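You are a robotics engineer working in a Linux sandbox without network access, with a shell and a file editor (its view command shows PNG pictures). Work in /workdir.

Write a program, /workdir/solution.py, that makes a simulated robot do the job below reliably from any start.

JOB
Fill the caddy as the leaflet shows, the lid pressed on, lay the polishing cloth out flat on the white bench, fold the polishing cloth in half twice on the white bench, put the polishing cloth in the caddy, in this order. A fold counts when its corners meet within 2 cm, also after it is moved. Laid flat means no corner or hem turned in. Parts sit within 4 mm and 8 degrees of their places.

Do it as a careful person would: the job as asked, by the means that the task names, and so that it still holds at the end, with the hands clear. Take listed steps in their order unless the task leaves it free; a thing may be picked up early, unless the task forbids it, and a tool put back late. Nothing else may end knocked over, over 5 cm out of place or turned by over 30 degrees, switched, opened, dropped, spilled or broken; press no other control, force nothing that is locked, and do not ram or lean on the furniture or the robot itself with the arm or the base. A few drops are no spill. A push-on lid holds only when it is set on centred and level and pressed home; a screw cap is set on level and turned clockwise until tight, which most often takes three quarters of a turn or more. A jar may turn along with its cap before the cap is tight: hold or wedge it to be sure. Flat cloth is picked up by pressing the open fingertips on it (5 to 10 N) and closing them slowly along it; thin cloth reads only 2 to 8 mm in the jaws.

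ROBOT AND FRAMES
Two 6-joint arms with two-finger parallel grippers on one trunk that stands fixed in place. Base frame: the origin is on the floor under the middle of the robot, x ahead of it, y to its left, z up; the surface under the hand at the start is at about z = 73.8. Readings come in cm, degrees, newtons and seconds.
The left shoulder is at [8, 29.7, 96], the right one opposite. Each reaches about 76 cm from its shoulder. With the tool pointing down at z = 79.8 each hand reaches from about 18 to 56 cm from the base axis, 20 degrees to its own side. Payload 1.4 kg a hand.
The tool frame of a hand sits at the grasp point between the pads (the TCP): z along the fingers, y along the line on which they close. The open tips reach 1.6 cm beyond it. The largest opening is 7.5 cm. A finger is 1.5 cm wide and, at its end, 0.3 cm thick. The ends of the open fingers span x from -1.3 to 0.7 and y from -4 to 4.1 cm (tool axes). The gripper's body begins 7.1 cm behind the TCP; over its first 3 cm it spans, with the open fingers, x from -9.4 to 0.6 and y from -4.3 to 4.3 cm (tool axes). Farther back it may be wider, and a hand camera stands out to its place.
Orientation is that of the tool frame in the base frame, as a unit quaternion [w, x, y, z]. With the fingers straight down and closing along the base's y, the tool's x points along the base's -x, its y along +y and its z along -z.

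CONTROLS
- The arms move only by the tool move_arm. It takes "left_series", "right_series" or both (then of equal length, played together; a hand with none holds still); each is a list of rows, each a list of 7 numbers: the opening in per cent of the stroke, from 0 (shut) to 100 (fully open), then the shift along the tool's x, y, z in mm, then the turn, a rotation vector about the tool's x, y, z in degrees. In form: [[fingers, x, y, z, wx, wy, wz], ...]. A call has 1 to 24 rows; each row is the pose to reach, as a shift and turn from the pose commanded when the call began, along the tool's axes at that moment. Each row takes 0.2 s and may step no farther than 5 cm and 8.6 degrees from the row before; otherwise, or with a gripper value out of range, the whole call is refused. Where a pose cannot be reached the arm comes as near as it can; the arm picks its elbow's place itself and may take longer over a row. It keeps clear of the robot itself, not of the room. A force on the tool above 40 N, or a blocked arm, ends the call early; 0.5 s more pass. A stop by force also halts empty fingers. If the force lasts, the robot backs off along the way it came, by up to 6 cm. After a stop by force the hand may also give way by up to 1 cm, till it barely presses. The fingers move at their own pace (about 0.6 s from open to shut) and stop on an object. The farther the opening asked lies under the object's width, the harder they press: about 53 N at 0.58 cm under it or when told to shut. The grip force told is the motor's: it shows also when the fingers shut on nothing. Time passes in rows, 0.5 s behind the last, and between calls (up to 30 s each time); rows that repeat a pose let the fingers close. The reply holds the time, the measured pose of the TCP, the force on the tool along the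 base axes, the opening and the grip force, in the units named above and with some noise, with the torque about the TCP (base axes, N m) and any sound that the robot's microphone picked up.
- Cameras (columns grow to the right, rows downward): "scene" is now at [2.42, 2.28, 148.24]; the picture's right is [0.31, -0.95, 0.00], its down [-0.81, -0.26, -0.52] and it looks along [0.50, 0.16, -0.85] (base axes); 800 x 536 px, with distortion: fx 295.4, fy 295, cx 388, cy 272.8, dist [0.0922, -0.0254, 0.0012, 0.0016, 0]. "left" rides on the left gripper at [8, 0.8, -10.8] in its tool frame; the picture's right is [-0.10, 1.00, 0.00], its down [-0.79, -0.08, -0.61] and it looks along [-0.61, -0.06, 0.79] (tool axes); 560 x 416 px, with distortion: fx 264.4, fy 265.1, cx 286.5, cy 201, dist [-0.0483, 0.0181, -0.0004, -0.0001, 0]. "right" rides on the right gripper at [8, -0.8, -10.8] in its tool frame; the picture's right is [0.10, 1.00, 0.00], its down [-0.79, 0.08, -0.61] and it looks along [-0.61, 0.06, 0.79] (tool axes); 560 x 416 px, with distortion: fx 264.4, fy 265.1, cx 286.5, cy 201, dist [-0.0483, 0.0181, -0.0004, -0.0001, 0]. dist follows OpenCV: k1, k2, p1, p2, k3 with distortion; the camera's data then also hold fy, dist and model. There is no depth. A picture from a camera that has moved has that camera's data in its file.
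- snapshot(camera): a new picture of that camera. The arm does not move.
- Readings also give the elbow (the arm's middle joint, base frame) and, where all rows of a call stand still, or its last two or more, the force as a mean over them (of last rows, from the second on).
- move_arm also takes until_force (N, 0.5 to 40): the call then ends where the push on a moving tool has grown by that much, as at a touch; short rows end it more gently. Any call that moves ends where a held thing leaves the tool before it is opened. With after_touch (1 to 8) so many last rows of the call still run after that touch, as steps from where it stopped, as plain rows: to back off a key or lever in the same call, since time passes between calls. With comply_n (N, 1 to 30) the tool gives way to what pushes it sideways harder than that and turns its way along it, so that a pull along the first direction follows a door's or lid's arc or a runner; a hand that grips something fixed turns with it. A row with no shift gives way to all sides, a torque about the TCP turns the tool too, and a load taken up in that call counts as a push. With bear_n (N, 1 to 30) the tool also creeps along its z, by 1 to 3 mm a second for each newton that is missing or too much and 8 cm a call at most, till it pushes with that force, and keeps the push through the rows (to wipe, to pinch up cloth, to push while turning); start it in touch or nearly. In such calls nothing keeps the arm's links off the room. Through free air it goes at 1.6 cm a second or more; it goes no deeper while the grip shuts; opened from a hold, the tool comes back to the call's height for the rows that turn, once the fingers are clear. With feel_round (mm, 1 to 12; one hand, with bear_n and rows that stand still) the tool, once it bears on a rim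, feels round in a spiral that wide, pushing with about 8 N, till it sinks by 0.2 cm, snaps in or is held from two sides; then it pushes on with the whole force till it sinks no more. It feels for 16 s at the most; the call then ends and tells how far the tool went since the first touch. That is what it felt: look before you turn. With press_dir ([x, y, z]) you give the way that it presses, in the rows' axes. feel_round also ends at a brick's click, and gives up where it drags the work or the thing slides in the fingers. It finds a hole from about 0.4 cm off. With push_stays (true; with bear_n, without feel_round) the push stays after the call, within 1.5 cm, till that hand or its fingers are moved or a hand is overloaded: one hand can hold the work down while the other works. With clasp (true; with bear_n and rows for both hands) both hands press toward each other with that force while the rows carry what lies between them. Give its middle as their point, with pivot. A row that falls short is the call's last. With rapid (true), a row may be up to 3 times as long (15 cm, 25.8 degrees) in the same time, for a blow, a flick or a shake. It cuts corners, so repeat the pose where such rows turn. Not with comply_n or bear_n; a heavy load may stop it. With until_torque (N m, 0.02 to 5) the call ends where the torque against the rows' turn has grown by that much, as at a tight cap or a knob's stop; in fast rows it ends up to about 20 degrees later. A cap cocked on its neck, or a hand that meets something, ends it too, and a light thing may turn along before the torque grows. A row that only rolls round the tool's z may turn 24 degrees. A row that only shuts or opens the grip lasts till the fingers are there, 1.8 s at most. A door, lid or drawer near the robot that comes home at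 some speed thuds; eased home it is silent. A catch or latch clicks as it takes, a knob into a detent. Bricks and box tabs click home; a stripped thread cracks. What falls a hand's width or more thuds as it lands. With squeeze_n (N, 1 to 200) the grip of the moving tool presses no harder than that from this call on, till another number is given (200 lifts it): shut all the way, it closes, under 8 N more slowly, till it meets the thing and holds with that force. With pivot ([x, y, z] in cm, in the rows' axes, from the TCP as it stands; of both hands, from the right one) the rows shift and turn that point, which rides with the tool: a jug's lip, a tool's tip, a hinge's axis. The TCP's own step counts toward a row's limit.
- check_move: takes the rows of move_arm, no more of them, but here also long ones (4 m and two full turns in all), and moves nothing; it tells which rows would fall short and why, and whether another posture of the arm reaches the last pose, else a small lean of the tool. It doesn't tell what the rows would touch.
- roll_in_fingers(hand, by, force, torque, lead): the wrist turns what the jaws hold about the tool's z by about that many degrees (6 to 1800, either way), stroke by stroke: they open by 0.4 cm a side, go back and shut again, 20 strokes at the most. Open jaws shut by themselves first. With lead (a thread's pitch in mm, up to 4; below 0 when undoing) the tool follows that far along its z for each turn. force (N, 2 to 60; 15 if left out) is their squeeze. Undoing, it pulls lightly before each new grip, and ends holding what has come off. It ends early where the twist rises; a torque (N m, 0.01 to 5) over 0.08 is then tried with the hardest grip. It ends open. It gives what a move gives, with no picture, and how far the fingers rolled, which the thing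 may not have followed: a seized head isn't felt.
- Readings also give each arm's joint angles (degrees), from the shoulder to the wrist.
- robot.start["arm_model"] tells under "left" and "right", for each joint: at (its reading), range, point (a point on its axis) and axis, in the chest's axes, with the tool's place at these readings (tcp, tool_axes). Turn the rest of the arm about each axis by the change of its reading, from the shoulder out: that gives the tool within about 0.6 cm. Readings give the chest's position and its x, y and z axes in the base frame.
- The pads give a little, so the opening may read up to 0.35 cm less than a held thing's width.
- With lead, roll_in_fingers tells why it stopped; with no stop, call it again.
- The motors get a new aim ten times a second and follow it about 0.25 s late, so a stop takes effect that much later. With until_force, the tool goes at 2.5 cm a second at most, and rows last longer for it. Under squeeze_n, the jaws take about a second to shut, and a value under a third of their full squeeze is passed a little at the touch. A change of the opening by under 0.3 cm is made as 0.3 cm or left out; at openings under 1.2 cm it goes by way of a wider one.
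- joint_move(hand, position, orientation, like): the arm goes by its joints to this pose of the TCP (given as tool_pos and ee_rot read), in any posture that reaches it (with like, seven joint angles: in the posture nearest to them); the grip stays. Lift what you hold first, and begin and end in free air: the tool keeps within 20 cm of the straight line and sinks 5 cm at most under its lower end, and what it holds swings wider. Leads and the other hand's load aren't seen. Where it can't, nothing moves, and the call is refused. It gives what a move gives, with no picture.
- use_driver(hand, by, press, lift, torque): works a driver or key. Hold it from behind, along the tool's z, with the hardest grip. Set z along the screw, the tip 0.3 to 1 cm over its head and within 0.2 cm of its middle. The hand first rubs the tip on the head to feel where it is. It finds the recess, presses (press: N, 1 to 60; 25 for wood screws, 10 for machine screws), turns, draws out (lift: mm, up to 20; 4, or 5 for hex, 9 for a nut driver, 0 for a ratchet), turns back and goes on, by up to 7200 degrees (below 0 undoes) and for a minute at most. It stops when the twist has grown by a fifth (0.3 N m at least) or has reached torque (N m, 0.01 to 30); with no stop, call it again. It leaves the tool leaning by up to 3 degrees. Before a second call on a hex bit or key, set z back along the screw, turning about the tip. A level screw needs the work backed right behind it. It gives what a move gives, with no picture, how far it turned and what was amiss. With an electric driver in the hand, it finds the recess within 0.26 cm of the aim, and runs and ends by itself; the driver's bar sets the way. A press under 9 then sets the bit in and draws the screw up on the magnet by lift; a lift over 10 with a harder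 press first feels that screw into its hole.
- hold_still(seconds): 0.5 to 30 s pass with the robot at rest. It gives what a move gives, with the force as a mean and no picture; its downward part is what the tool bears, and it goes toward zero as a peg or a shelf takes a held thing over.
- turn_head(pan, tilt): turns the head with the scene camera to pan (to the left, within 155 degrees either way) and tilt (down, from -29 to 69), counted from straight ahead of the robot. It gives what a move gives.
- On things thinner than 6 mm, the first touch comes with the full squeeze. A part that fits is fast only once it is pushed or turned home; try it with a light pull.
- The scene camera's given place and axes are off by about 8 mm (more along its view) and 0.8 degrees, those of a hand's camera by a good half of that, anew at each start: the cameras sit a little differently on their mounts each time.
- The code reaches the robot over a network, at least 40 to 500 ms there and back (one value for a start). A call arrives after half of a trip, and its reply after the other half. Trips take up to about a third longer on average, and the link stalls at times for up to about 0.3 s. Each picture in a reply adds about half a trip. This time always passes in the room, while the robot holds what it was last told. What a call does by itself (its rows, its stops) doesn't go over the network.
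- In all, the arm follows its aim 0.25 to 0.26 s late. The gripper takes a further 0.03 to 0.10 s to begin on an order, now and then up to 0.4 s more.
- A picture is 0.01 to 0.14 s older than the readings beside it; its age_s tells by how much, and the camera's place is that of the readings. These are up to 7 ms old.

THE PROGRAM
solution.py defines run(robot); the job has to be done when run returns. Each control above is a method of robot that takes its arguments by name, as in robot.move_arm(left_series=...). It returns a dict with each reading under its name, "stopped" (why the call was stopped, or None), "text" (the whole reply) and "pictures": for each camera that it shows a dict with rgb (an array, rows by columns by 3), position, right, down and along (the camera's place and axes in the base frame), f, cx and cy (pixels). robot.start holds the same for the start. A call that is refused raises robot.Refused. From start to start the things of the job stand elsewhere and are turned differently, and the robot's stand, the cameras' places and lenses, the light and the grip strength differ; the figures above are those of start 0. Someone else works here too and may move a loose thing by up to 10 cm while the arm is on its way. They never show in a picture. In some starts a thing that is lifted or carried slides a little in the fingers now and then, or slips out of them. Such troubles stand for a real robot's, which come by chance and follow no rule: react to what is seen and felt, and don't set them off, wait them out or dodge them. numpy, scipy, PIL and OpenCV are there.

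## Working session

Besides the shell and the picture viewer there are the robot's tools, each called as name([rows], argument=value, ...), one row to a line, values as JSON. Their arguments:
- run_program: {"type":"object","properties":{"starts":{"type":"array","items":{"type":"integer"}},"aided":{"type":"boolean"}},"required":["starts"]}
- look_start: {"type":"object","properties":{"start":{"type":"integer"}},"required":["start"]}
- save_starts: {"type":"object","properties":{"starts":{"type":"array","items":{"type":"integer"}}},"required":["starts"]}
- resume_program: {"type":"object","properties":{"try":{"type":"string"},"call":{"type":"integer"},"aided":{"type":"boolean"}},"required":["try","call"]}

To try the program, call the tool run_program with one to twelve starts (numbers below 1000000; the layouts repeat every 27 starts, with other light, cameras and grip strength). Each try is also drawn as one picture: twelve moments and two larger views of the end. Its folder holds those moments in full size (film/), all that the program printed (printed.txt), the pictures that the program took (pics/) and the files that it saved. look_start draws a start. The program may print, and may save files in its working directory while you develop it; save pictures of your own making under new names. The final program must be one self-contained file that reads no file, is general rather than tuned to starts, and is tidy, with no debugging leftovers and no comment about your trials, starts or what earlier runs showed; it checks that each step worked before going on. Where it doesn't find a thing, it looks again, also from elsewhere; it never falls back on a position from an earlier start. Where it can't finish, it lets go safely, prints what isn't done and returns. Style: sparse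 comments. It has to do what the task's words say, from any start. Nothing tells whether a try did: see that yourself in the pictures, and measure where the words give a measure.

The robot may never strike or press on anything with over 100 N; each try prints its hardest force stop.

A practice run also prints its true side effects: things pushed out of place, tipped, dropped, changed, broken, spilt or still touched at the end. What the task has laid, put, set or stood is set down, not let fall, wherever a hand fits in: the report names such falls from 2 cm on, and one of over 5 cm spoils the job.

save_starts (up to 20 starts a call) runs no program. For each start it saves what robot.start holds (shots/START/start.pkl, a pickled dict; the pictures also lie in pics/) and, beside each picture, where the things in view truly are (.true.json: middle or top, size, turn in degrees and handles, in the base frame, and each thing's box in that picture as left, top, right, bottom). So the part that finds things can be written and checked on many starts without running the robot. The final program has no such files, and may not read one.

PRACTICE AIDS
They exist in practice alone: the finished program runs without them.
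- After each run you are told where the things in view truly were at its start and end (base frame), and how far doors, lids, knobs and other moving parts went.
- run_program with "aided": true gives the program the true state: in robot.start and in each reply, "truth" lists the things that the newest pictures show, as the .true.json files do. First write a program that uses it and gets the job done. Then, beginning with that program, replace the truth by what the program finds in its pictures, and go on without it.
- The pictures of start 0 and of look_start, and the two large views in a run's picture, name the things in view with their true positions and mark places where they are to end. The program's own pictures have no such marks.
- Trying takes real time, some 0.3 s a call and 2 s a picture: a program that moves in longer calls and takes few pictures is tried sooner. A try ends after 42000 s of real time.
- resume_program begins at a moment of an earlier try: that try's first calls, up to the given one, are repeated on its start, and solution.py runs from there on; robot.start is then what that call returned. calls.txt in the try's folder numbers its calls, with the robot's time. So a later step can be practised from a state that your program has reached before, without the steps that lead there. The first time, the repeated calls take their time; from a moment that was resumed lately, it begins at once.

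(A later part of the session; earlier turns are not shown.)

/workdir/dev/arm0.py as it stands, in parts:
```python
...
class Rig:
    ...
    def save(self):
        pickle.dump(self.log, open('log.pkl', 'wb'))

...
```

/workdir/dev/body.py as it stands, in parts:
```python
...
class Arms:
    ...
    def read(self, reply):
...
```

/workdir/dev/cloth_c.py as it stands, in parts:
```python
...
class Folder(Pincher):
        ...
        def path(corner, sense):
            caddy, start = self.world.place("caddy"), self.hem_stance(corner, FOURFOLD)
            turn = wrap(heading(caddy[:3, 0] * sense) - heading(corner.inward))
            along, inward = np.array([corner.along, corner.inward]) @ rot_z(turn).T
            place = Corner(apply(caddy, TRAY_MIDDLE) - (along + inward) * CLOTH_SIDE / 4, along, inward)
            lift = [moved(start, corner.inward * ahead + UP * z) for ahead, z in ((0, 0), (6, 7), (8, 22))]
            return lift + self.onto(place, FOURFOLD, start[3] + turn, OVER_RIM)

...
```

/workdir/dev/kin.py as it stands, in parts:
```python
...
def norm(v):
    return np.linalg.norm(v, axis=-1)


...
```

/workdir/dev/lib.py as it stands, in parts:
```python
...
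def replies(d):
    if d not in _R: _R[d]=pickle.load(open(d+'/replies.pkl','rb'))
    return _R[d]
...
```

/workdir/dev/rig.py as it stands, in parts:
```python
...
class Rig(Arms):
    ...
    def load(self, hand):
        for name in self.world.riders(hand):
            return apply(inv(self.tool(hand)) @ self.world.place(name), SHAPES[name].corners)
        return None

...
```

```bash
cd /workdir; ls runs | sed 's/_start.*//' | sort -n | uniq -c | tail -40 | tr '\n' ' '; echo; f=$(ls -t runs/14[01]_*/printed.txt | head -1); echo $f; grep -n -i "brush" $f | tail -22 | cut -c1-260; tail -12 $f | cut -c1-260; cat dev/build.py; grep -n -i "brush\|POCKET" dev/shapes.py; ls dev | grep -v '^t[0-9]' | tr '\n' ' '
```

```text
      1 104       1 105       1 106       1 107       1 108       1 109       1 110       1 111       1 112       1 113       1 114       6 115      12 116       1 117       1 118       1 119       1 120       1 121       1 122       1 123       1 124       1 125      12 126      12 127       1 128      12 129       1 130       1 131       1 132       1 133       1 134      12 135      12 136      12 137      12 138      12 139      12 140      12 141       1 142      12 143 
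runs/141_start288/printed.txt
2:tin@38 lid@171 brush@199 flask@231 cork@250 a16 a75 339:the cloth wasn't gripped a78 401:the cloth wasn't gripped a75 a39 a51 a47 a47 610:the cloth wasn't gripped a47 a66 a81 real 2358s
KeyError: 'time'
tin@38 lid@171 brush@199 flask@231 cork@250 a16 a75 339:the cloth wasn't gripped a78 401:the cloth wasn't gripped a75 a39 a51 a47 a47 610:the cloth wasn't gripped a47 a66 a81 real 2358s
import sys,re,os
mods=['kin','view','shapes','body','world','find','rig','parts']+[m for m in ('outline','hands','cloth') if os.path.exists(f'/workdir/dev/{m}.py')]
final=sys.argv[1]=='final'
src=''.join(open(f'/workdir/dev/{m}.py').read() for m in mods+(['job'] if final else sys.argv[1:]+['cdbg','debug']))
if final: src=re.sub(r'(?m)^ *dbg\(.*\n','',src)
compile(src,'solution.py','exec')
import ast,collections
tree=ast.parse(''.join(open(f'/workdir/dev/{m}.py').read() for m in mods));cls={c.name:c for c in tree.body if isinstance(c,ast.ClassDef)};names=[];attrs=set();c=cls['Folder']
while c:
    names+=[f.name for f in c.body if isinstance(f,ast.FunctionDef)];attrs|={a.attr for a in ast.walk(c) if isinstance(a,ast.Attribute) and isinstance(a.ctx,ast.Store) and getattr(a.value,'id','')=='self'};c=c.bases and cls[c.bases[0].id]
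top=[n.name for n in tree.body if isinstance(n,(ast.FunctionDef,ast.ClassDef))]+[t.id for n in tree.body if isinstance(n,ast.Assign) for t in n.targets if isinstance(t,ast.Name)]
dup=[n for L in (names+list(attrs),top) for n,k in collections.Counter(L).items() if k>1 and n!='__init__']
assert not dup,dup
open('/workdir/solution.py','w').write(src);print(src.count('\n'),'lines')
121:    """The part of a shape that stands out of a pocket."""
V.pkl V135.pkl V2.pkl W.pkl W135.pkl W3.pkl arm0.py bak body.py build.py c1.py c2.py c20.py c21.py c22.py c23.py c24.py c25.py c3.py c4.py c5.py c6.py c7.py cal1.py cal2.py cal3.py cal3b.py cal4.py cal5.py cdbg.py cdbg_old.py cloth.py cloth_046.txt cloth_b.py cloth_c.py cloth_flip.txt cloth_hang.txt cloth_mid.py cloth_old.py cloth_pinch.py cm.pkl debug.py e1.py e10.py e11.py e2.py e20.py e21.py e22.py e23.py e24.py e25.py e26.py e27.py e28.py e29.py e3.py e30.py e31.py e32.py e33.py e34.py e35.py e36.py e37.py e38.py e39.py e4.py e40.py e5.py e6.py e7.py e8.py e9.py e_.py e_tmp.py ed.py ev.pkl ex.py find.py force.py ft.py gs.py h1.py h2.py h3.py hands.py hands_c.py hands_mid.py hands_old.txt hands_pinch.py hz.py job.py k0.py kin.py lg lib.py lint.py ll looks.py mkstate.py mt.py nocloth.py o1.txt o2.txt opt.py outline.py p1.py p2.py p3.py parts.py pz.py r0.py rig.py rp.py sh.py shapes.py state.py tl tr.py truth.py util.py view.py world.py wv.py x0.py x1.py x2.py x3.py x4.py x5.py x6.py x7.py zm.py zo.py 
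```

```bash
cd /workdir; python - <<'E'
from PIL import Image
fs=['runs/143_start305/pics/'+n+'.png' for n in ('137_right','148_right','150_right','157_right','163_right','168_right','210_left','219_left','229_left')]
W=Image.new('RGB',(3*560,3*416))
for k,f in enumerate(fs):
    W.paste(Image.open(f),((k%3)*560,(k//3)*416))
W.save('v/c305.png')
E
```

```text
(no output)
```

View /workdir/v/c305.png

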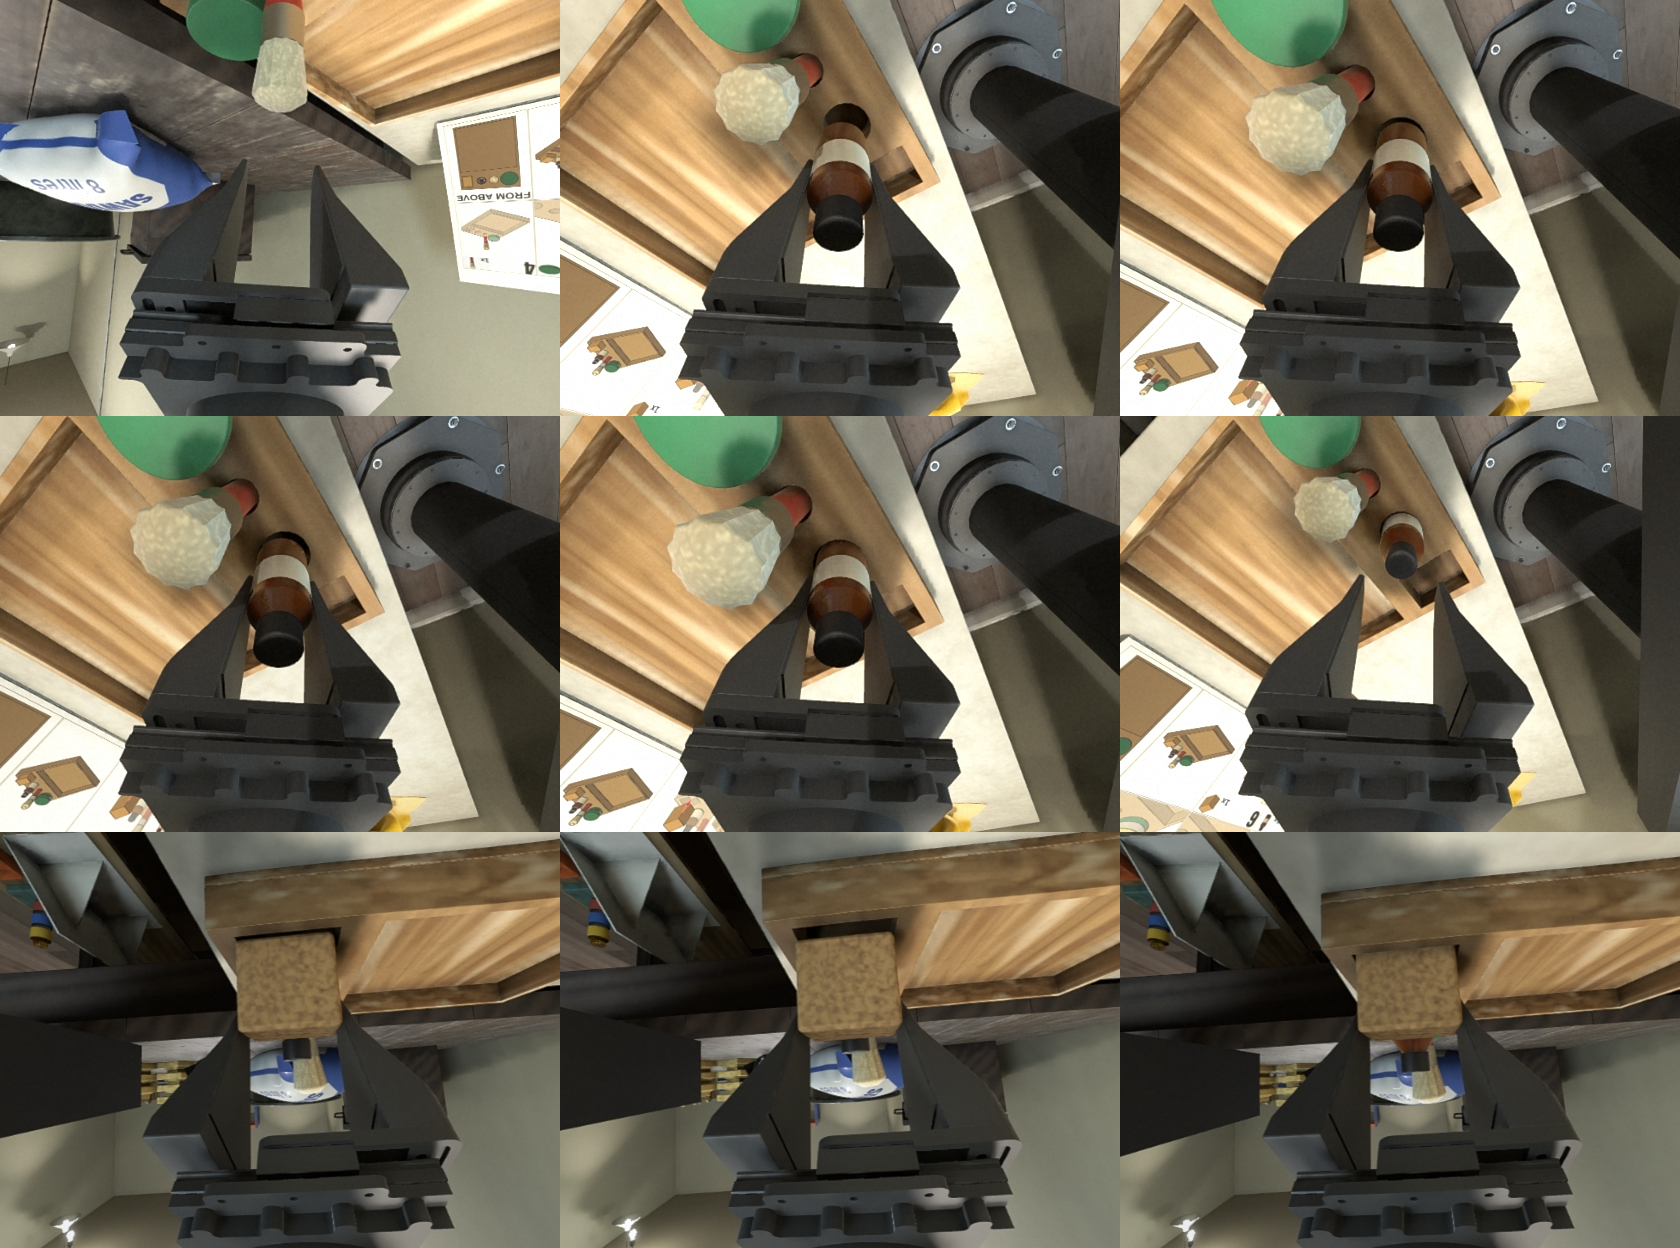

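```bash
cd /workdir; ls runs/141_start290 runs/139_start265 2>/dev/null| head -30; cat dev/debug.py | head -120; cat dev/truth.py | head -60; grep -n -i "brush\|POCKET" dev/{kin,view,shapes,world,find}.py | cut -c1-260
```

```text
runs/139_start265:
calls.txt
film
film.png
log.txt
o010_bench.jpg
o012_bench.jpg
o033_tin.jpg
o078_tin.jpg
o084_tin.jpg
o088_tin.jpg
o157_cork.jpg
o174_cork.jpg
o176_cork.jpg
o181_cork.jpg
pics
printed.txt
replies.pkl
solution.py
state_brush.pkl
state_cork.pkl
state_flask.pkl
state_lid.pkl
state_tin.pkl

runs/141_start290:
c151_top.jpg
c204_top.jpg
c246_top.jpg
c257_top.jpg


import time as _time, pickle as _pickle, os as _os, traceback as _tb
np.set_printoptions(precision=2, suppress=True, linewidth=200)
_N = {'tin':'beeswax tin','lid':'tin lid','brush':'round wax brush','flask':'small oil flask','cork':'cork block','stand':'brush stand','caddy':'caddy','cloth':'polishing cloth'}
class _D:
    log = None; calls = 0; truth = {}; clock = 0; replies = []; last = {}; notes = []; mates = {}
class Spy:
    def __init__(self, robot):
        self.r = robot; self.start = robot.start; self.Refused = robot.Refused; self.note(robot.start, 'start', {})
    def note(self, r, name, k):
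        t = r.get('truth')
        for x in ((t['things'] if isinstance(t, dict) else t) if t else []):
            _D.truth[x['name'] + ('_top' if 'top' in x else '')] = x
        _D.clock = r.get('clock', _D.clock); _D.last = r
        slim = {a: b for a, b in r.items() if a not in ('pictures', 'text')}
        slim['pictures'] = {c: {a: b for a, b in p.items() if a != 'rgb'} for c, p in r.get('pictures', {}).items()}
        _D.replies.append((name, k, slim))
        odd = {a: b for a, b in slim.items() if b and not a.startswith(('left_', 'right_', 'chest', 'head', 'clock', 'truth', 'pictures', 'arm_model')) and 'joints allow' not in a and 'stops so far' not in a}
        if odd and _D.calls > getattr(_D, 'quiet', 0): _D.quiet = _D.calls + 6 * ('stopped' not in odd); say('  !', str(odd).replace(' hand out of reach, approached as far as the arm can', '')[:110])
    def __getattr__(self, name):
        def f(**k):
            if _time.time() - _D.t0 > globals().get('LIMIT', 3000): raise KeyError('time')
            r = getattr(self.r, name)(**k); _D.calls += 1; self.note(r, name, k); return r
        return f
def say(*a):
    if _D.log is None: _D.log = open('log.txt', 'w')
    print('%d %.0fs' % (_D.calls, _D.clock), *[('%.2f' % x if isinstance(x, float) else x) for x in a], file=_D.log, flush=True)
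def _err(rig, name):
    t = _D.truth.get(_N.get(name))
    if t is None or name not in rig.world.on: return ''
    return 'err %s' % (apply(rig.world.place(name), UP * SHAPES[name].height / 2) - t['centre'])
def dbg(kind, rig, *a):
    if kind == 'follow':
        paths, why = a
        say('    follow', *['%s n%d %s' % (h[0], len(p), rig.q[h] - p[-1][0]) for h, p in paths.items()], why or '')
    elif kind == 'look':
        a[0].n = _D.calls; _D.view = a[0]
        _D.replies[-1][2]['view'] = dict(T=a[0].T, white=getattr(a[0], 'white', None), q=dict(rig.q), bench=rig.bench if 'bench' in rig.world.slot else None, tools={h: rig.tool(h) for h in HANDS}, gaps={h: rig.gap(h) for h in HANDS}, clear=np.packbits(a[0].clear), things={n: rig.world.place(n) for n in rig.world.on})
    elif kind == 'observe':
        view, name, support = a
        say('   obs', view.hand, name, float(support), _err(rig, name))
        if support < 0.62:
            im = view.rgb.copy(); im[~view.clear] //= 2
            for p in np.round(edge_pixels(view, SHAPES[name], inv(view.T) @ rig.world.place(name))[1]).astype(int): im[p[1]:p[1] + 2, p[0]:p[0] + 2] = (255, 0, 255)
            cv2.imwrite('o%03d_%s.jpg' % (view.n, name), im[:, :, ::-1])
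    elif kind == 'track': say('  track', a[0].hand, a[1], float(a[2]), a[3] is not None and a[3][:3, 3], a[3] is not None and a[3][2, 2] < .9 and 'LYING')
    elif kind == 'route': say('   route', a[0], a[1], float(a[2]), a[3])
    elif kind == 'plan':
        b = a[1]; say('PLAN', a[0], float(b[0]), *((b[1], int(round(np.degrees(np.arctan2(-b[2].T[2, 0], -b[2].T[2, 2])))), int(round(heading(b[2].T[:3, 1]) - 90)) % 360, b[3], b[4] is not None and b[4][:3, 3]) if len(b) > 2 else a[2:]))
    elif kind == 'at': say('  at', a[1], (rig.tool(a[0]) - a[2])[:3, 3], rig.state[a[0] + '_wrist_force'])
    elif kind == 'align': say('  align', *a)
    elif kind == 'say': say('  ', a[1], rig.tool(a[0])[:3, 3], rig.gap(a[0]), rig.state[a[0] + '_wrist_force'])
    elif kind == 'slip': say('SLIP', a[0]); _D.notes.append('%d:%s' % (_D.calls, a[0]))
    elif kind == 'stage':
        say('STAGE', *a); _D.notes.append('%s@%d' % (a[0], _D.calls))
        _pickle.dump({k: v.__dict__ if k == 'world' else v for k, v in rig.__dict__.items() if k not in ('robot', 'state')}, open('state_%s.pkl' % a[0], 'wb'))
    elif kind == 'image': cv2.imwrite('c%03d_%s.jpg' % (_D.calls, a[0]), a[1][:, :, ::-1])
    elif 'dbg_' + kind in globals(): globals()['dbg_' + kind](rig, *a)
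    else: say(kind, *a)
_run = run
def run(robot):
    t = _D.t0 = _time.time()
    try:
        _run(Spy(robot))
    except Exception:
        say(_tb.format_exc()); print(_tb.format_exc().splitlines()[-1])
    print(' '.join(_D.notes)[-400:], 'real %.0fs' % (_time.time() - t))
    _pickle.dump(_D.replies, open('replies.pkl', 'wb'))
import json,glob,pickle,numpy as np
def things(s):
    th={}
    for c in ['scene','left','right']:
        for t in json.load(open(f'/workdir/shots/{s}/pics/000_{c}.true.json'))['things']:
            th[t['name']+('_top' if 'top' in t else '')]=t
    return th
dev/shapes.py:121:    """The part of a shape that stands out of a pocket."""
dev/world.py:6:POCKET_ROW, POCKET_DEPTH = 10.8, CADDY_TOP - CADDY_FLOOR
dev/world.py:7:POCKET = {"tin": -7.2, "brush": -2.0, "flask": 2.5, "cork": 7.91}
dev/world.py:11:PARTS = ("tin", "lid", "brush", "flask", "cork")
dev/world.py:17:        ring([POCKET["tin"], POCKET_ROW, CADDY_TOP], 2.8, 48),
dev/world.py:18:        ring([POCKET["brush"], POCKET_ROW, CADDY_TOP], 0.99, 28),
dev/world.py:19:        ring([POCKET["flask"], POCKET_ROW, CADDY_TOP], 1.7, 36),
dev/world.py:20:        stroke(rectangle([POCKET["cork"], POCKET_ROW, CADDY_TOP], [1.95, 2.65]), 0.4, True),
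dev/world.py:25:    "brush": Lathe([(0.85, 0), (0.86, 4.3), (1.1, 5.75), (1.17, 5.8), (1.19, 7.7), (1.46, 10.7), (1.0, 11)],
dev/world.py:164:        if on and name in POCKET:
dev/world.py:165:            foot = (inv(self.place("caddy")) @ self.place(name))[:3, 3] - [POCKET[name], POCKET_ROW, CADDY_TOP]
```

```bash
cd /workdir; cat dev/world.py; python - <<'E'
import json,numpy as np
def ray(n,px):
    c=json.load(open(f'runs/143_start305/pics/{n}.json'))
    d=np.array(c['along'])+np.array(c['right'])*(px[0]-c['cx'])/c['f']+np.array(c['down'])*(px[1]-c['cy'])/c['fy']
    return np.array(c['position']),d
def at(n,px,z):
    p,d=ray(n,px);return (p+d*(z-p[2])/d[2])[:2]
for n,foot,head in (('148_right',(247,70),(194,102)),('150_right',(236,83),(172,131)),('163_right',(232,86),(159,144)),('168_right',(244,68),(206,94))):
    print(n,at(n,foot,76.2).round(2),(at(n,head,85)-at(n,foot,76.2)).round(2))
print('flask',(at('168_right',(281,147),82.2)-at('168_right',(281,116),76.2)).round(2))
E
```

```text
# ---------------------------------------------------------------- the things of the job

CADDY_TOP, CADDY_FLOOR = 3.0, 0.6
POCKET_ROW, POCKET_DEPTH = 10.8, CADDY_TOP - CADDY_FLOOR
POCKET = {"tin": -7.2, "brush": -2.0, "flask": 2.5, "cork": 7.91}
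TRAY_MIDDLE, TRAY_HALF = np.array([0.0, -4.0, CADDY_FLOOR]), 10.0
BENCH_HALF = np.array([34.8, 48.2])
LEAFLET_FACE = np.array([[0, -21, 0.2], [14.3, -21, 26.5], [14.3, 21, 26.5], [0, 21, 0.2]])
PARTS = ("tin", "lid", "brush", "flask", "cork")
SHAPES = {
    "bench": Wire([stroke(rectangle([0, 0, 0], BENCH_HALF), 1.0, True),
                   stroke(rectangle([0, 0, -3], BENCH_HALF)[[0, 3]], 2.0)]),
    "leaflet": Wire([stroke(LEAFLET_FACE, 1.0, True)]),
    "caddy": Box([21.4, 29.4, CADDY_TOP], "wood", 0.8, [
        ring([POCKET["tin"], POCKET_ROW, CADDY_TOP], 2.8, 48),
        ring([POCKET["brush"], POCKET_ROW, CADDY_TOP], 0.99, 28),
        ring([POCKET["flask"], POCKET_ROW, CADDY_TOP], 1.7, 36),
        stroke(rectangle([POCKET["cork"], POCKET_ROW, CADDY_TOP], [1.95, 2.65]), 0.4, True),
        stroke(rectangle([0, TRAY_MIDDLE[1], CADDY_TOP], [TRAY_HALF] * 2), 1.0, True)]),
    "stand": Box([5.0, 5.0, 2.4], "olive", top=[ring([0, 0, 2.4], 1.05, 16)]),
    "tin": Lathe([(2.68, 0), (2.7, 0.45), (2.7, 3.1), (2.68, 4.32)], [1, 2, 3], "- green - yellow"),
    "lid": Lathe([(2.94, 0), (2.94, 0.95), (2.84, 1.08)], [0, 2], "green - green"),
    "brush": Lathe([(0.85, 0), (0.86, 4.3), (1.1, 5.75), (1.17, 5.8), (1.19, 7.7), (1.46, 10.7), (1.0, 11)],
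                   [0, 2], "red red - - bristle - bristle"),
    "flask": Lathe([(1.55, 0), (1.6, 2.5), (1.6, 5.05), (1.6, 5.65), (0.95, 6.9), (1.02, 6.95), (1.02, 8.3)],
                   [0, 1, 2, 6], "brown pale - brown - black black"),
    "cork": Box([3.5, 4.9, 4.75], "wood"),
}


class World:
    """Kalman filter over the cameras' and joints' errors and the places of the things."""

    PLAY = np.array([0.14, 0.14, 0.2, 0.25, 0.2, 0.2])

    def __init__(self, mounts):
        self.mounts = mounts
        self.x, self.P, self.slot = np.zeros(0), np.zeros((0, 0)), {}
        self.rest, self.on, self.q = {}, {}, {}
        self.seen_from = {hand: np.zeros(6) for hand in HANDS}
        self.reset("head", np.zeros(6), [0.5, 0.5, 0.8, 0.55, 0.55, 0.55])
        for hand in HANDS:
            self.reset((hand, "joints"), np.zeros(6), [0.9, 1.3, 1.6, 2.8, 2.2, 2.6])
            self.reset((hand, "play"), np.zeros(6), self.PLAY)
            self.reset((hand, "mount"), np.zeros(6), [0.3, 0.3, 0.5, 0.3, 0.3, 0.3])

    def reset(self, key, value, spread):
        if key not in self.slot:
            self.slot[key] = slice(len(self.x), len(self.x) + len(value))
            self.x, self.P = np.pad(self.x, (0, len(value))), np.pad(self.P, (0, len(value)))
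        s = self.slot[key]
        self.x[s], self.P[s], self.P[:, s] = value, 0, 0
        self.loosen(key, spread)

    def loosen(self, key, spread):
        s = self.slot[key]
        self.P[s, s] += np.diag(np.square(spread))

    def put(self, name, T, spread=(0.6, 0.6, 0, 0, 0, 5), on=None):
        """Notes a thing at T; it rests on the bench, or goes with another thing or a hand."""
        self.on[name] = on
        self.rest[name] = inv(self.carrier(on, self.x)) @ T
        self.reset(name, np.zeros(6), spread)

    def forget(self, name):
        self.rest.pop(name, None)
        self.on.pop(name, None)

    def riders(self, carrier):
        return [name for name, on in self.on.items() if on == carrier]

    @property
    def level(self):
        return self.x[self.slot["bench"]][3]

    def carrier(self, on, x):
        if on in HANDS:
            return self.tool(on, self.q[on], x)
        return self.place(on, x) if on else pose(p=UP * x[self.slot["bench"]][3])

    def place(self, name, x=None):
        x = self.x if x is None else x
        a = x[self.slot[name]]
        if name == "bench":
            return pose(rot_z(a[2]), a[[0, 1, 3]])
        rest = self.rest[name]
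        return self.carrier(self.on[name], x) @ pose(rot_vec(a[3:]) @ rest[:3, :3], rest[:3, 3] + a[:3])

    def mount(self, hand, x=None):
        return self.mounts[hand] @ twist((self.x if x is None else x)[self.slot[hand, "mount"]])

    def kinship(self, hand, q):
        return np.exp(-(norm(q - self.seen_from[hand]) / 45) ** 2)

    def joint_error(self, hand, q, x=None):
        x = self.x if x is None else x
        return x[self.slot[hand, "joints"]] + self.kinship(hand, q) * x[self.slot[hand, "play"]]

    def tool(self, hand, q, x=None):
        return fk(hand, q + self.joint_error(hand, q, x))

    def arm_moved(self, hand, q):
        keep = self.kinship(hand, q) * (0.85 if norm(q - self.seen_from[hand]) > 0.3 else 1)
        s = self.slot[hand, "play"]
        self.x[s] *= keep
        self.P[s] *= keep
        self.P[:, s] *= keep
        self.loosen((hand, "play"), self.PLAY * np.sqrt(1 - keep ** 2))
        self.seen_from[hand] = q

    def camera(self, view, x=None):
        x = self.x if x is None else x
        if view.hand is None:
            return view.told @ twist(x[self.slot["head"]])
        return self.tool(view.hand, view.q, x) @ self.mount(view.hand, x)

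    def keys_of(self, view):
        return ["head"] if view.hand is None else [(view.hand, k) for k in ("joints", "play", "mount")]

    def slope(self, measure, keys):
        H = np.zeros((len(measure(self.x)), len(self.x)))
        here = measure(self.x)
        for i in np.concatenate([np.arange(len(self.x))[self.slot[k]] for k in keys]):
            x = self.x.copy()
            x[i] += 0.01
            H[:, i] = (measure(x) - here) / 0.01
        return H

    def learn(self, miss, keys, noise):
        """Corrects the state so that miss(x) comes near zero; refuses what is too unlikely."""
        H = self.slope(miss, keys)
        S = H @ self.P @ H.T + np.diag(np.square(noise))
        r = miss(self.x)
        if r @ np.linalg.solve(S, r) > 20:
            return False
        gain = self.P @ H.T @ np.linalg.inv(S)
        self.x, self.P = self.x - gain @ r, self.P - gain @ S @ gain.T
        return True

    def match(self, view, shape, relative, keys, need, noise, commit=True):
        """Fits the shape, seen at relative(x), and learns from it. Gives the share of edges found."""
        T0 = relative(self.x)
        back = inv(T0)
        H = self.slope(lambda x: untwist(back @ relative(x)), keys)
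        L = np.linalg.cholesky(H @ self.P @ H.T + np.diag(np.square(noise)))
        fit = locate(view, shape, lambda y: T0 @ twist(L @ y), 6)
        if fit is None or fit.x @ fit.x > 36:
            return 0.0
        if commit and fit.support[0] >= need:
            gain = np.linalg.solve(L, H @ self.P).T
            self.x = self.x + gain @ fit.x
            self.P = self.P - gain @ (np.eye(6) - np.linalg.inv(np.eye(6) + fit.information / 3)) @ gain.T
            view.T = self.camera(view)
        return fit.support[0]

    def observe(self, view, name, need=0.5, commit=True):
        far = norm(self.place(name)[:3, 3] - view.T[:3, 3])
        on = self.on.get(name)
        lean = {"bench": 0.1, "caddy": 0.12, "leaflet": 1.5}.get(name, 0.2 if on else 0.6)
        noise = [0.02 + (0.006 if name == "leaflet" else 0.0012) * far] * 3 + [lean] * 3
        shape = SHAPES[name]
        if on and name in POCKET:
            foot = (inv(self.place("caddy")) @ self.place(name))[:3, 3] - [POCKET[name], POCKET_ROW, CADDY_TOP]
            shape = Sunk(shape, -foot[2]) if norm(foot[:2]) < 1 and foot[2] < -0.2 else shape
        keys = self.keys_of(view) + ["bench", name] + ["caddy"] * (on == "caddy")
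        return self.match(view, shape, lambda x: inv(self.camera(view, x)) @ self.place(name, x),
                          keys, need, noise, commit)

    def observe_all(self, view):
        """Learns the camera's pose from all that stands on the bench together."""
        names = [name for name in self.on if self.on[name] not in HANDS and name != "leaflet"]
        back = inv(self.place("bench"))
        group = Group([(SHAPES[name], back @ self.place(name)) for name in names + ["bench"]])
        return self.match(view, group, lambda x: inv(self.camera(view, x)) @ self.place("bench", x),
                          self.keys_of(view) + ["bench"], 0.25, [0.35] * 3 + [0.4] * 3)

    def observe_fingers(self, view, gap):
        shape = Wire([stroke(P, 0.3) for P in both_fingers(FINGER_OUTLINE, gap)])
        return self.match(view, shape, lambda x: inv(self.mount(view.hand, x)), [(view.hand, "mount")],
                          0.7, [0.04] * 3 + [0.3] * 3)
148_right [ 32.06 -39.11] [ 0.49 -1.14]
150_right [ 32.15 -39.18] [ 0.3 -1.1]
163_right [ 32.11 -39.26] [ 0.25 -1.07]
168_right [ 32.06 -38.99] [ 0.47 -1.02]
flask [ 0.07 -0.26]
```

```bash
cd /workdir; cat > dev/t129.py <<'E'
import glob,pickle,numpy as np,re,os
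np.set_printoptions(precision=2,suppress=True)
rows=[]
for f in sorted(glob.glob('runs/1[0-4]*/replies.pkl')):
    d=os.path.dirname(f)
    log=open(d+'/log.txt').read()
    if 'STAGE brush' not in log: continue
    try: R=pickle.load(open(f,'rb'))
    except Exception as e: continue
    th={}
    for n,k,r in R:
        t=r.get('truth')
        for x in ((t['things'] if isinstance(t,dict) else t) if t else []):
            if 'top' not in x: th[x['name']]=x
    if 'round wax brush' not in th or 'STAGE cork' not in log: continue
    a,b,c=(np.array(th[n]['centre']) for n in ('beeswax tin','round wax brush','small oil flask'))
    off=np.linalg.norm((b-(a*4.5+c*5.2)/9.7)[:2])
    rows.append((off,d,re.findall(r'brush seated (.*)',log)))
for r in sorted(rows,reverse=True)[:14]: print('%.2f'%r[0],*r[1:])
print(len(rows))
M=np.array([[float(v) for v in r[2][-1].strip('[] ').split()] for r in rows if r[0]<0.3 and r[2]])
t=np.linalg.norm(M[:,3:5],axis=1);print(np.percentile(t,[50,90,97,100]))
mid=np.linalg.norm(M[:,:2]+5.5*np.radians(np.c_[M[:,4],-M[:,3]]),axis=1);print(np.percentile(mid,[50,90,97,100]))
E
timeout 120 python dev/t129.py
```

```text
0.58 runs/137_start250 ['[ 0.07  0.05  0.19 -2.21  1.26 49.99]']
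0.47 runs/127_start183 ['[   0.01   -0.07    0.31    1.02    3.32 -119.97]']
0.46 runs/116_start148 ['[ 0.1   0.09  0.24 -2.33  0.9  39.99]']
0.44 runs/135_start218 ['[   0.03    0.07   -0.04   -0.89   -0.32 -110.  ]']
0.43 runs/129_start198 ['[ 0.04  0.03  0.29 -2.01  0.95 69.99]']
0.41 runs/127_start182 ['[-0.01  0.08  0.39 -2.25  0.19 79.99]']
0.41 runs/137_start244 ['[   0.02   -0.16    0.25    3.4     4.36 -109.93]']
0.36 runs/138_start259 ['[  -0.06    0.01    0.24    2.17    0.53 -129.99]']
0.36 runs/138_start252 ['[ 0.01  0.03  0.18 -2.72  0.68 69.99]']
0.34 runs/136_start230 ['[-0.02  0.05  0.19 -2.38  1.24 69.99]']
0.22 runs/137_start245 ['[   0.06    0.08   -0.02   -0.44   -0.12 -100.  ]']
0.22 runs/139_start266 ['[ 0.01  0.01  0.12 -0.59 -0.93 50.  ]']
0.21 runs/129_start207 ['[ 0.01 -0.    0.13  0.16  0.   80.  ]']
0.21 runs/141_start292 ['[ 0.    0.02  0.03 -0.2  -0.4  70.  ]']
98
[0.98 1.8  2.97 3.17]
[0.1  0.21 0.28 0.38]
```

```bash
cd /workdir; cat > dev/t130.py <<'E'
import glob,pickle,numpy as np,re,os,sys
np.set_printoptions(precision=2,suppress=True,linewidth=200)
for d in sys.argv[1:]:
    d='runs/'+d
    log=open(d+'/log.txt').read()
    n=int(re.search(r'(\d+) \d+s STAGE brush',log)[1])
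    R=pickle.load(open(d+'/replies.pkl','rb'))
    th={}
    def T(r):
        t=r.get('truth');return {x['name']:x for x in ((t['things'] if isinstance(t,dict) else t) if t else []) if 'top' not in x}
    for _,k,r in R[:n+1]: th.update(T(r))
    c=th['caddy'];a=np.radians(c.get('turn',c.get('turn_deg',c.get('yaw',0))))
    if d.endswith(sys.argv[1]): print(c,th['round wax brush'])
    Rz=np.array([[np.cos(a),-np.sin(a),0],[np.sin(a),np.cos(a),0],[0,0,1]])
    P=min((np.array(c['centre'])+Rz@[-2*s,10.8*s,4.6] for s in (1,-1)),key=lambda p:np.linalg.norm(p-th['round wax brush']['centre']))
    pl=re.findall(r'PLAN brush (.*)',log)[-1];h=pl.split()[1]
    print(d,pl)
    p0=np.array(R[n-3][2].get(h+'_tool_pos',[0,0,0]))
    for i in list(range(n-7,n+2)):
        nm,k,r=R[i];b=T(r).get('round wax brush')
        print(' ',i,nm[:4],len(k.get(h+'_series',[])),b and np.array(b['centre'])-P,b and b.get('size'),h+'_tool_pos' in r and (np.array(r[h+'_tool_pos'])-p0,r[h+'_finger_gap'],r[h+'_wrist_force']))
E
python dev/t130.py 137_start250 127_start183 116_start148 135_start218 129_start198 127_start182 137_start244 141_start292 | sed 's/array//g' | cut -c1-330
```

```text
{'name': 'caddy', 'centre': [52.5, -18.4, 75.3], 'size': [21.4, 29.4, 3.0], 'yaw': -96.0, 'tilt': 0, 'foot_top_z': [73.8, 76.8]} {'name': 'round wax brush', 'centre': [64.0, -17.5, 80.0], 'size': [3.0, 3.0, 11.0], 'yaw': 95.0, 'tilt': 7, 'foot_top_z': [74.3, 85.7]}
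runs/137_start250 -1.17 right 34 40 50 False
  181 move 4 [ 0.25 -0.06  1.4 ] [3.0, 3.0, 11.0] (([-0.58, -0.06,  1.6 ]), 2.79, [4.2, 1.8, -0.4])
  182 snap 0 [ 0.25 -0.06  1.5 ] [3.0, 3.0, 11.0] False
  183 move 6 [0.35 0.04 0.1 ] [3.0, 3.0, 11.0] (([-0.53, -0.02,  0.07]), 2.79, [-2.5, -0.3, 2.9])
  184 move 4 [0.35 0.04 0.1 ] [3.0, 3.0, 11.0] (([-0.44, -0.03,  0.05]), 2.79, [0.3, 0.3, 3.4])
  185 move 5 [0.55 0.04 0.1 ] [3.0, 3.0, 11.0] (([0., 0., 0.]), 2.79, [8.1, 3.9, 7.8])
  186 move 3 [0.55 0.24 0.1 ] [3.0, 3.0, 11.0] (([-0.28,  0.  , -1.06]), 3.8, [2.2, 0.5, 2.2])
  187 move 8 [0.55 0.04 0.1 ] [3.0, 3.0, 11.0] (([-0.23, -0.06,  5.15]), 3.8, [-7.9, -2.9, -1.6])
  188 snap 0 [0.55 0.04 0.1 ] [3.0, 3.0, 11.0] False
  189 move 14 [0.55 0.04 0.1 ] [3.0, 3.0, 11.0] (([-10.57,  25.08,   3.17]), 5.1, [-2.1, -1.5, 1.1])
runs/127_start183 -1.14 right 34 30 240 False
  83 move 4 [0.23 0.05 1.3 ] [3.0, 3.0, 11.0] (([-0.63,  0.09,  1.47]), 2.79, [-0.5, 0.3, 2.3])
  84 snap 0 [0.23 0.05 1.3 ] [3.0, 3.0, 11.0] False
  85 move 6 [0.33 0.05 0.  ] [3.0, 3.0, 11.0] (([-0.45, -0.01,  0.14]), 2.79, [-2.1, -0.3, 6.5])
  86 move 4 [0.43 0.05 0.  ] [3.0, 3.0, 11.0] (([-0.03,  0.09,  0.08]), 2.79, [-5.0, 0.0, 10.4])
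  87 move 6 [0.53 0.05 0.  ] [3.0, 3.0, 11.0] (([0., 0., 0.]), 2.79, [-8.1, 1.0, 17.6])
  88 move 3 [0.53 0.15 0.  ] [3.0, 3.0, 11.0] (([ 0.  , -0.01,  0.16]), 3.77, [-0.3, -0.2, 0.2])
  89 move 7 [0.53 0.15 0.  ] [3.0, 3.0, 11.0] (([ 0.17, -0.02,  5.42]), 3.77, [0.1, 0.1, -3.5])
  90 snap 0 [0.53 0.15 0.  ] [3.0, 3.0, 11.0] False
  91 move 11 [0.53 0.15 0.  ] [3.0, 3.0, 11.0] (([ 0.29, 32.97,  3.05]), 5.17, [-13.5, -12.3, -2.8])
runs/116_start148 -0.57 right 24 50 40 False
  103 move 4 [ 0.2  -0.05  1.3 ] [3.0, 3.0, 11.0] (([-0.68, -0.25,  1.36]), 2.77, [-4.2, -0.3, 0.7])
  104 snap 0 [ 0.2  -0.05  1.3 ] [3.0, 3.0, 11.0] False
  105 move 6 [0.3  0.05 0.1 ] [3.0, 3.0, 11.0] (([-0.54, -0.19,  0.1 ]), 2.77, [3.9, 0.6, 5.6])
  106 move 4 [0.3  0.05 0.1 ] [3.0, 3.0, 11.0] (([-0.53, -0.13,  0.08]), 2.77, [3.3, 0.7, 6.1])
  107 move 5 [0.5  0.05 0.1 ] [3.0, 3.0, 11.0] (([0., 0., 0.]), 2.75, [1.7, -0.7, 8.1])
  108 move 3 [0.5  0.05 0.1 ] [3.0, 3.0, 11.0] (([-0.39, -0.12, -0.86]), 3.76, [-0.4, -0.7, 2.4])
  109 move 8 [0.5  0.05 0.1 ] [3.0, 3.0, 11.0] (([-0.3 , -0.2 ,  4.77]), 3.76, [0.1, -0.5, -2.2])
  110 snap 0 [0.5  0.05 0.1 ] [3.0, 3.0, 11.0] False
  111 move 9 [0.5  0.05 0.1 ] [3.0, 3.0, 11.0] (([-10.66,  22.16,   3.11]), 5.15, [0.8, 0.6, -0.7])
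runs/135_start218 -0.21 right 12 10 250 False
  105 move 4 [ 0.26 -0.29  1.  ] [3.0, 3.0, 11.0] (([0.02, 0.01, 1.08]), 2.81, [0.0, -0.6, 1.6])
  106 snap 0 [ 0.26 -0.29  1.  ] [3.0, 3.0, 11.0] False
  107 move 6 [ 0.26 -0.19  0.  ] [3.0, 3.0, 11.0] (([-0.04, -0.01,  0.06]), 2.81, [0.3, -1.6, 10.7])
  108 move 4 [ 0.26 -0.19  0.  ] [3.0, 3.0, 11.0] (([0.08, 0.03, 0.03]), 2.81, [-0.5, 1.8, 16.3])
  109 move 6 [ 0.26 -0.19  0.  ] [3.0, 3.0, 11.0] (([0., 0., 0.]), 2.81, [-0.7, 0.5, 22.1])
  110 move 3 [-0.04  0.11  0.  ] [3.0, 3.0, 11.0] (([-0.04,  0.07,  0.16]), 3.81, [0.1, -0.3, 1.1])
  111 move 6 [-0.04  0.01  0.  ] [3.0, 3.0, 11.0] (([0.05, 0.09, 4.97]), 3.81, [-0.2, 0.0, -2.3])
  112 snap 0 [-0.04  0.01  0.  ] [3.0, 3.0, 11.0] False
  113 move 9 [-0.04  0.01  0.  ] [3.0, 3.0, 11.0] (([12.89, 20.78,  1.71]), 5.11, [-5.8, -0.9, -0.5])
runs/129_start198 -1.14 right 34 20 70 False
  111 move 3 [0.32 0.09 1.2 ] [3.0, 3.0, 11.0] (([-0.54,  0.09,  1.3 ]), 2.81, [1.0, 0.2, 1.5])
  112 snap 0 [0.32 0.09 1.2 ] [3.0, 3.0, 11.0] False
  113 move 6 [0.32 0.09 0.  ] [3.0, 3.0, 11.0] (([-0.53,  0.08,  0.11]), 2.81, [-0.1, 0.6, 3.2])
  114 move 4 [0.42 0.09 0.  ] [3.0, 3.0, 11.0] (([-0.38,  0.06,  0.09]), 2.81, [4.9, -0.6, 5.9])
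  115 move 6 [ 0.52 -0.01  0.  ] [3.0, 3.0, 11.0] (([0., 0., 0.]), 2.81, [4.7, -2.0, 7.8])
  116 move 3 [ 0.52 -0.01  0.  ] [3.0, 3.0, 11.0] (([0.01, 0.04, 0.12]), 3.8, [1.5, -0.1, -0.3])
  117 move 7 [ 0.52 -0.01  0.  ] [3.0, 3.0, 11.0] (([-0.08,  0.08,  5.09]), 3.8, [0.5, 0.8, -2.6])
  118 snap 0 [ 0.52 -0.01  0.  ] [3.0, 3.0, 11.0] False
  119 move 13 [ 0.52 -0.01  0.  ] [3.0, 3.0, 11.0] (([-5.25, 32.4 ,  3.24]), 5.08, [6.5, 2.4, -0.3])
runs/127_start182 -1.74 right 42 20 80 False
  103 move 3 [0.42 0.11 1.  ] [3.0, 3.0, 11.0] (([-0.25,  0.09,  1.16]), 2.74, [-1.0, 0.1, 2.5])
  104 snap 0 [0.42 0.11 1.  ] [3.0, 3.0, 11.0] False
  105 move 6 [0.42 0.11 0.  ] [3.0, 3.0, 11.0] (([-0.22,  0.08,  0.12]), 2.74, [1.4, -0.6, 4.6])
  106 move 4 [0.42 0.11 0.  ] [3.0, 3.0, 11.0] (([-0.14,  0.11,  0.06]), 2.74, [-3.5, -0.8, 4.7])
  107 move 6 [0.52 0.11 0.  ] [3.0, 3.0, 11.0] (([0., 0., 0.]), 2.74, [-7.7, 0.1, 6.6])
  108 move 3 [0.42 0.11 0.  ] [3.0, 3.0, 11.0] (([-0.18,  0.09, -1.07]), 3.76, [-1.9, 0.8, 2.2])
  109 move 8 [0.42 0.11 0.  ] [3.0, 3.0, 11.0] (([-0.25,  0.22,  5.27]), 3.76, [-9.2, -0.5, -2.5])
  110 snap 0 [0.42 0.11 0.  ] [3.0, 3.0, 11.0] False
  111 move 18 [0.42 0.11 0.  ] [3.0, 3.0, 11.0] (([-48.75,  -5.72,  30.26]), 3.76, [2.0, 2.3, 4.1])
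runs/137_start244 -2.94 right 49 30 250 False
  92 move 4 [-0.55 -0.04  1.1 ] [3.0, 3.0, 11.0] (([-1.28, -0.13,  1.25]), 2.75, [-0.8, -0.4, 3.3])
  93 snap 0 [-0.55 -0.04  1.1 ] [3.0, 3.0, 11.0] False
  94 move 6 [-0.45 -0.04  0.  ] [3.0, 3.0, 11.0] (([-0.98,  0.01,  0.08]), 2.75, [-5.0, -1.0, 9.4])
  95 move 4 [-0.25 -0.04  0.  ] [3.0, 3.0, 11.0] (([-0.7 , -0.06,  0.05]), 2.75, [-4.2, 0.4, 8.5])
  96 move 6 [0.55 0.06 0.  ] [3.0, 3.0, 11.0] (([0., 0., 0.]), 2.75, [-4.7, -0.5, 6.5])
  97 move 3 [ 0.45 -0.04  0.  ] [3.0, 3.0, 11.0] (([-0.36,  0.  , -0.97]), 3.75, [-0.1, -0.1, 1.3])
  98 move 8 [ 0.45 -0.04  0.  ] [3.0, 3.0, 11.0] (([-0.01,  0.01,  6.15]), 3.75, [-3.9, -1.4, -3.5])
  99 snap 0 [ 0.45 -0.04  0.  ] [3.0, 3.0, 11.0] False
  100 move 13 [ 0.45 -0.04  0.  ] [3.0, 3.0, 11.0] (([-9.77, 19.56,  3.16]), 5.15, [-4.3, -4.7, -0.6])
runs/141_start292 -0.00 right 0 20 70 False
  93 snap 0 [ 0.14 -0.02  1.7 ] [3.0, 3.0, 11.0] False
  94 move 3 [0.14 0.08 1.3 ] [3.0, 3.0, 11.0] (([-0.06,  0.05,  1.28]), 2.78, [-2.4, 0.2, 0.9])
  95 snap 0 [0.14 0.08 1.3 ] [3.0, 3.0, 11.0] False
  96 move 6 [0.14 0.08 0.  ] [3.0, 3.0, 11.0] (([-0.01,  0.  ,  0.02]), 2.78, [2.1, 0.4, 3.3])
  97 move 4 [0.14 0.08 0.  ] [3.0, 3.0, 11.0] (([0., 0., 0.]), 2.78, [5.7, -1.1, 6.3])
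  98 move 3 [0.14 0.08 0.  ] [3.0, 3.0, 11.0] (([-0.12,  0.05, -0.66]), 3.78, [-1.8, 0.9, 1.1])
  99 move 7 [0.14 0.08 0.  ] [3.0, 3.0, 11.0] (([-0.06,  0.05,  5.09]), 3.78, [-10.5, 1.2, -1.9])
  100 snap 0 [0.14 0.08 0.  ] [3.0, 3.0, 11.0] False
  101 move 9 [0.14 0.08 0.  ] [3.0, 3.0, 11.0] (([-14.37,  24.05,   3.4 ]), 5.18, [5.7, 2.2, 0.5])
```

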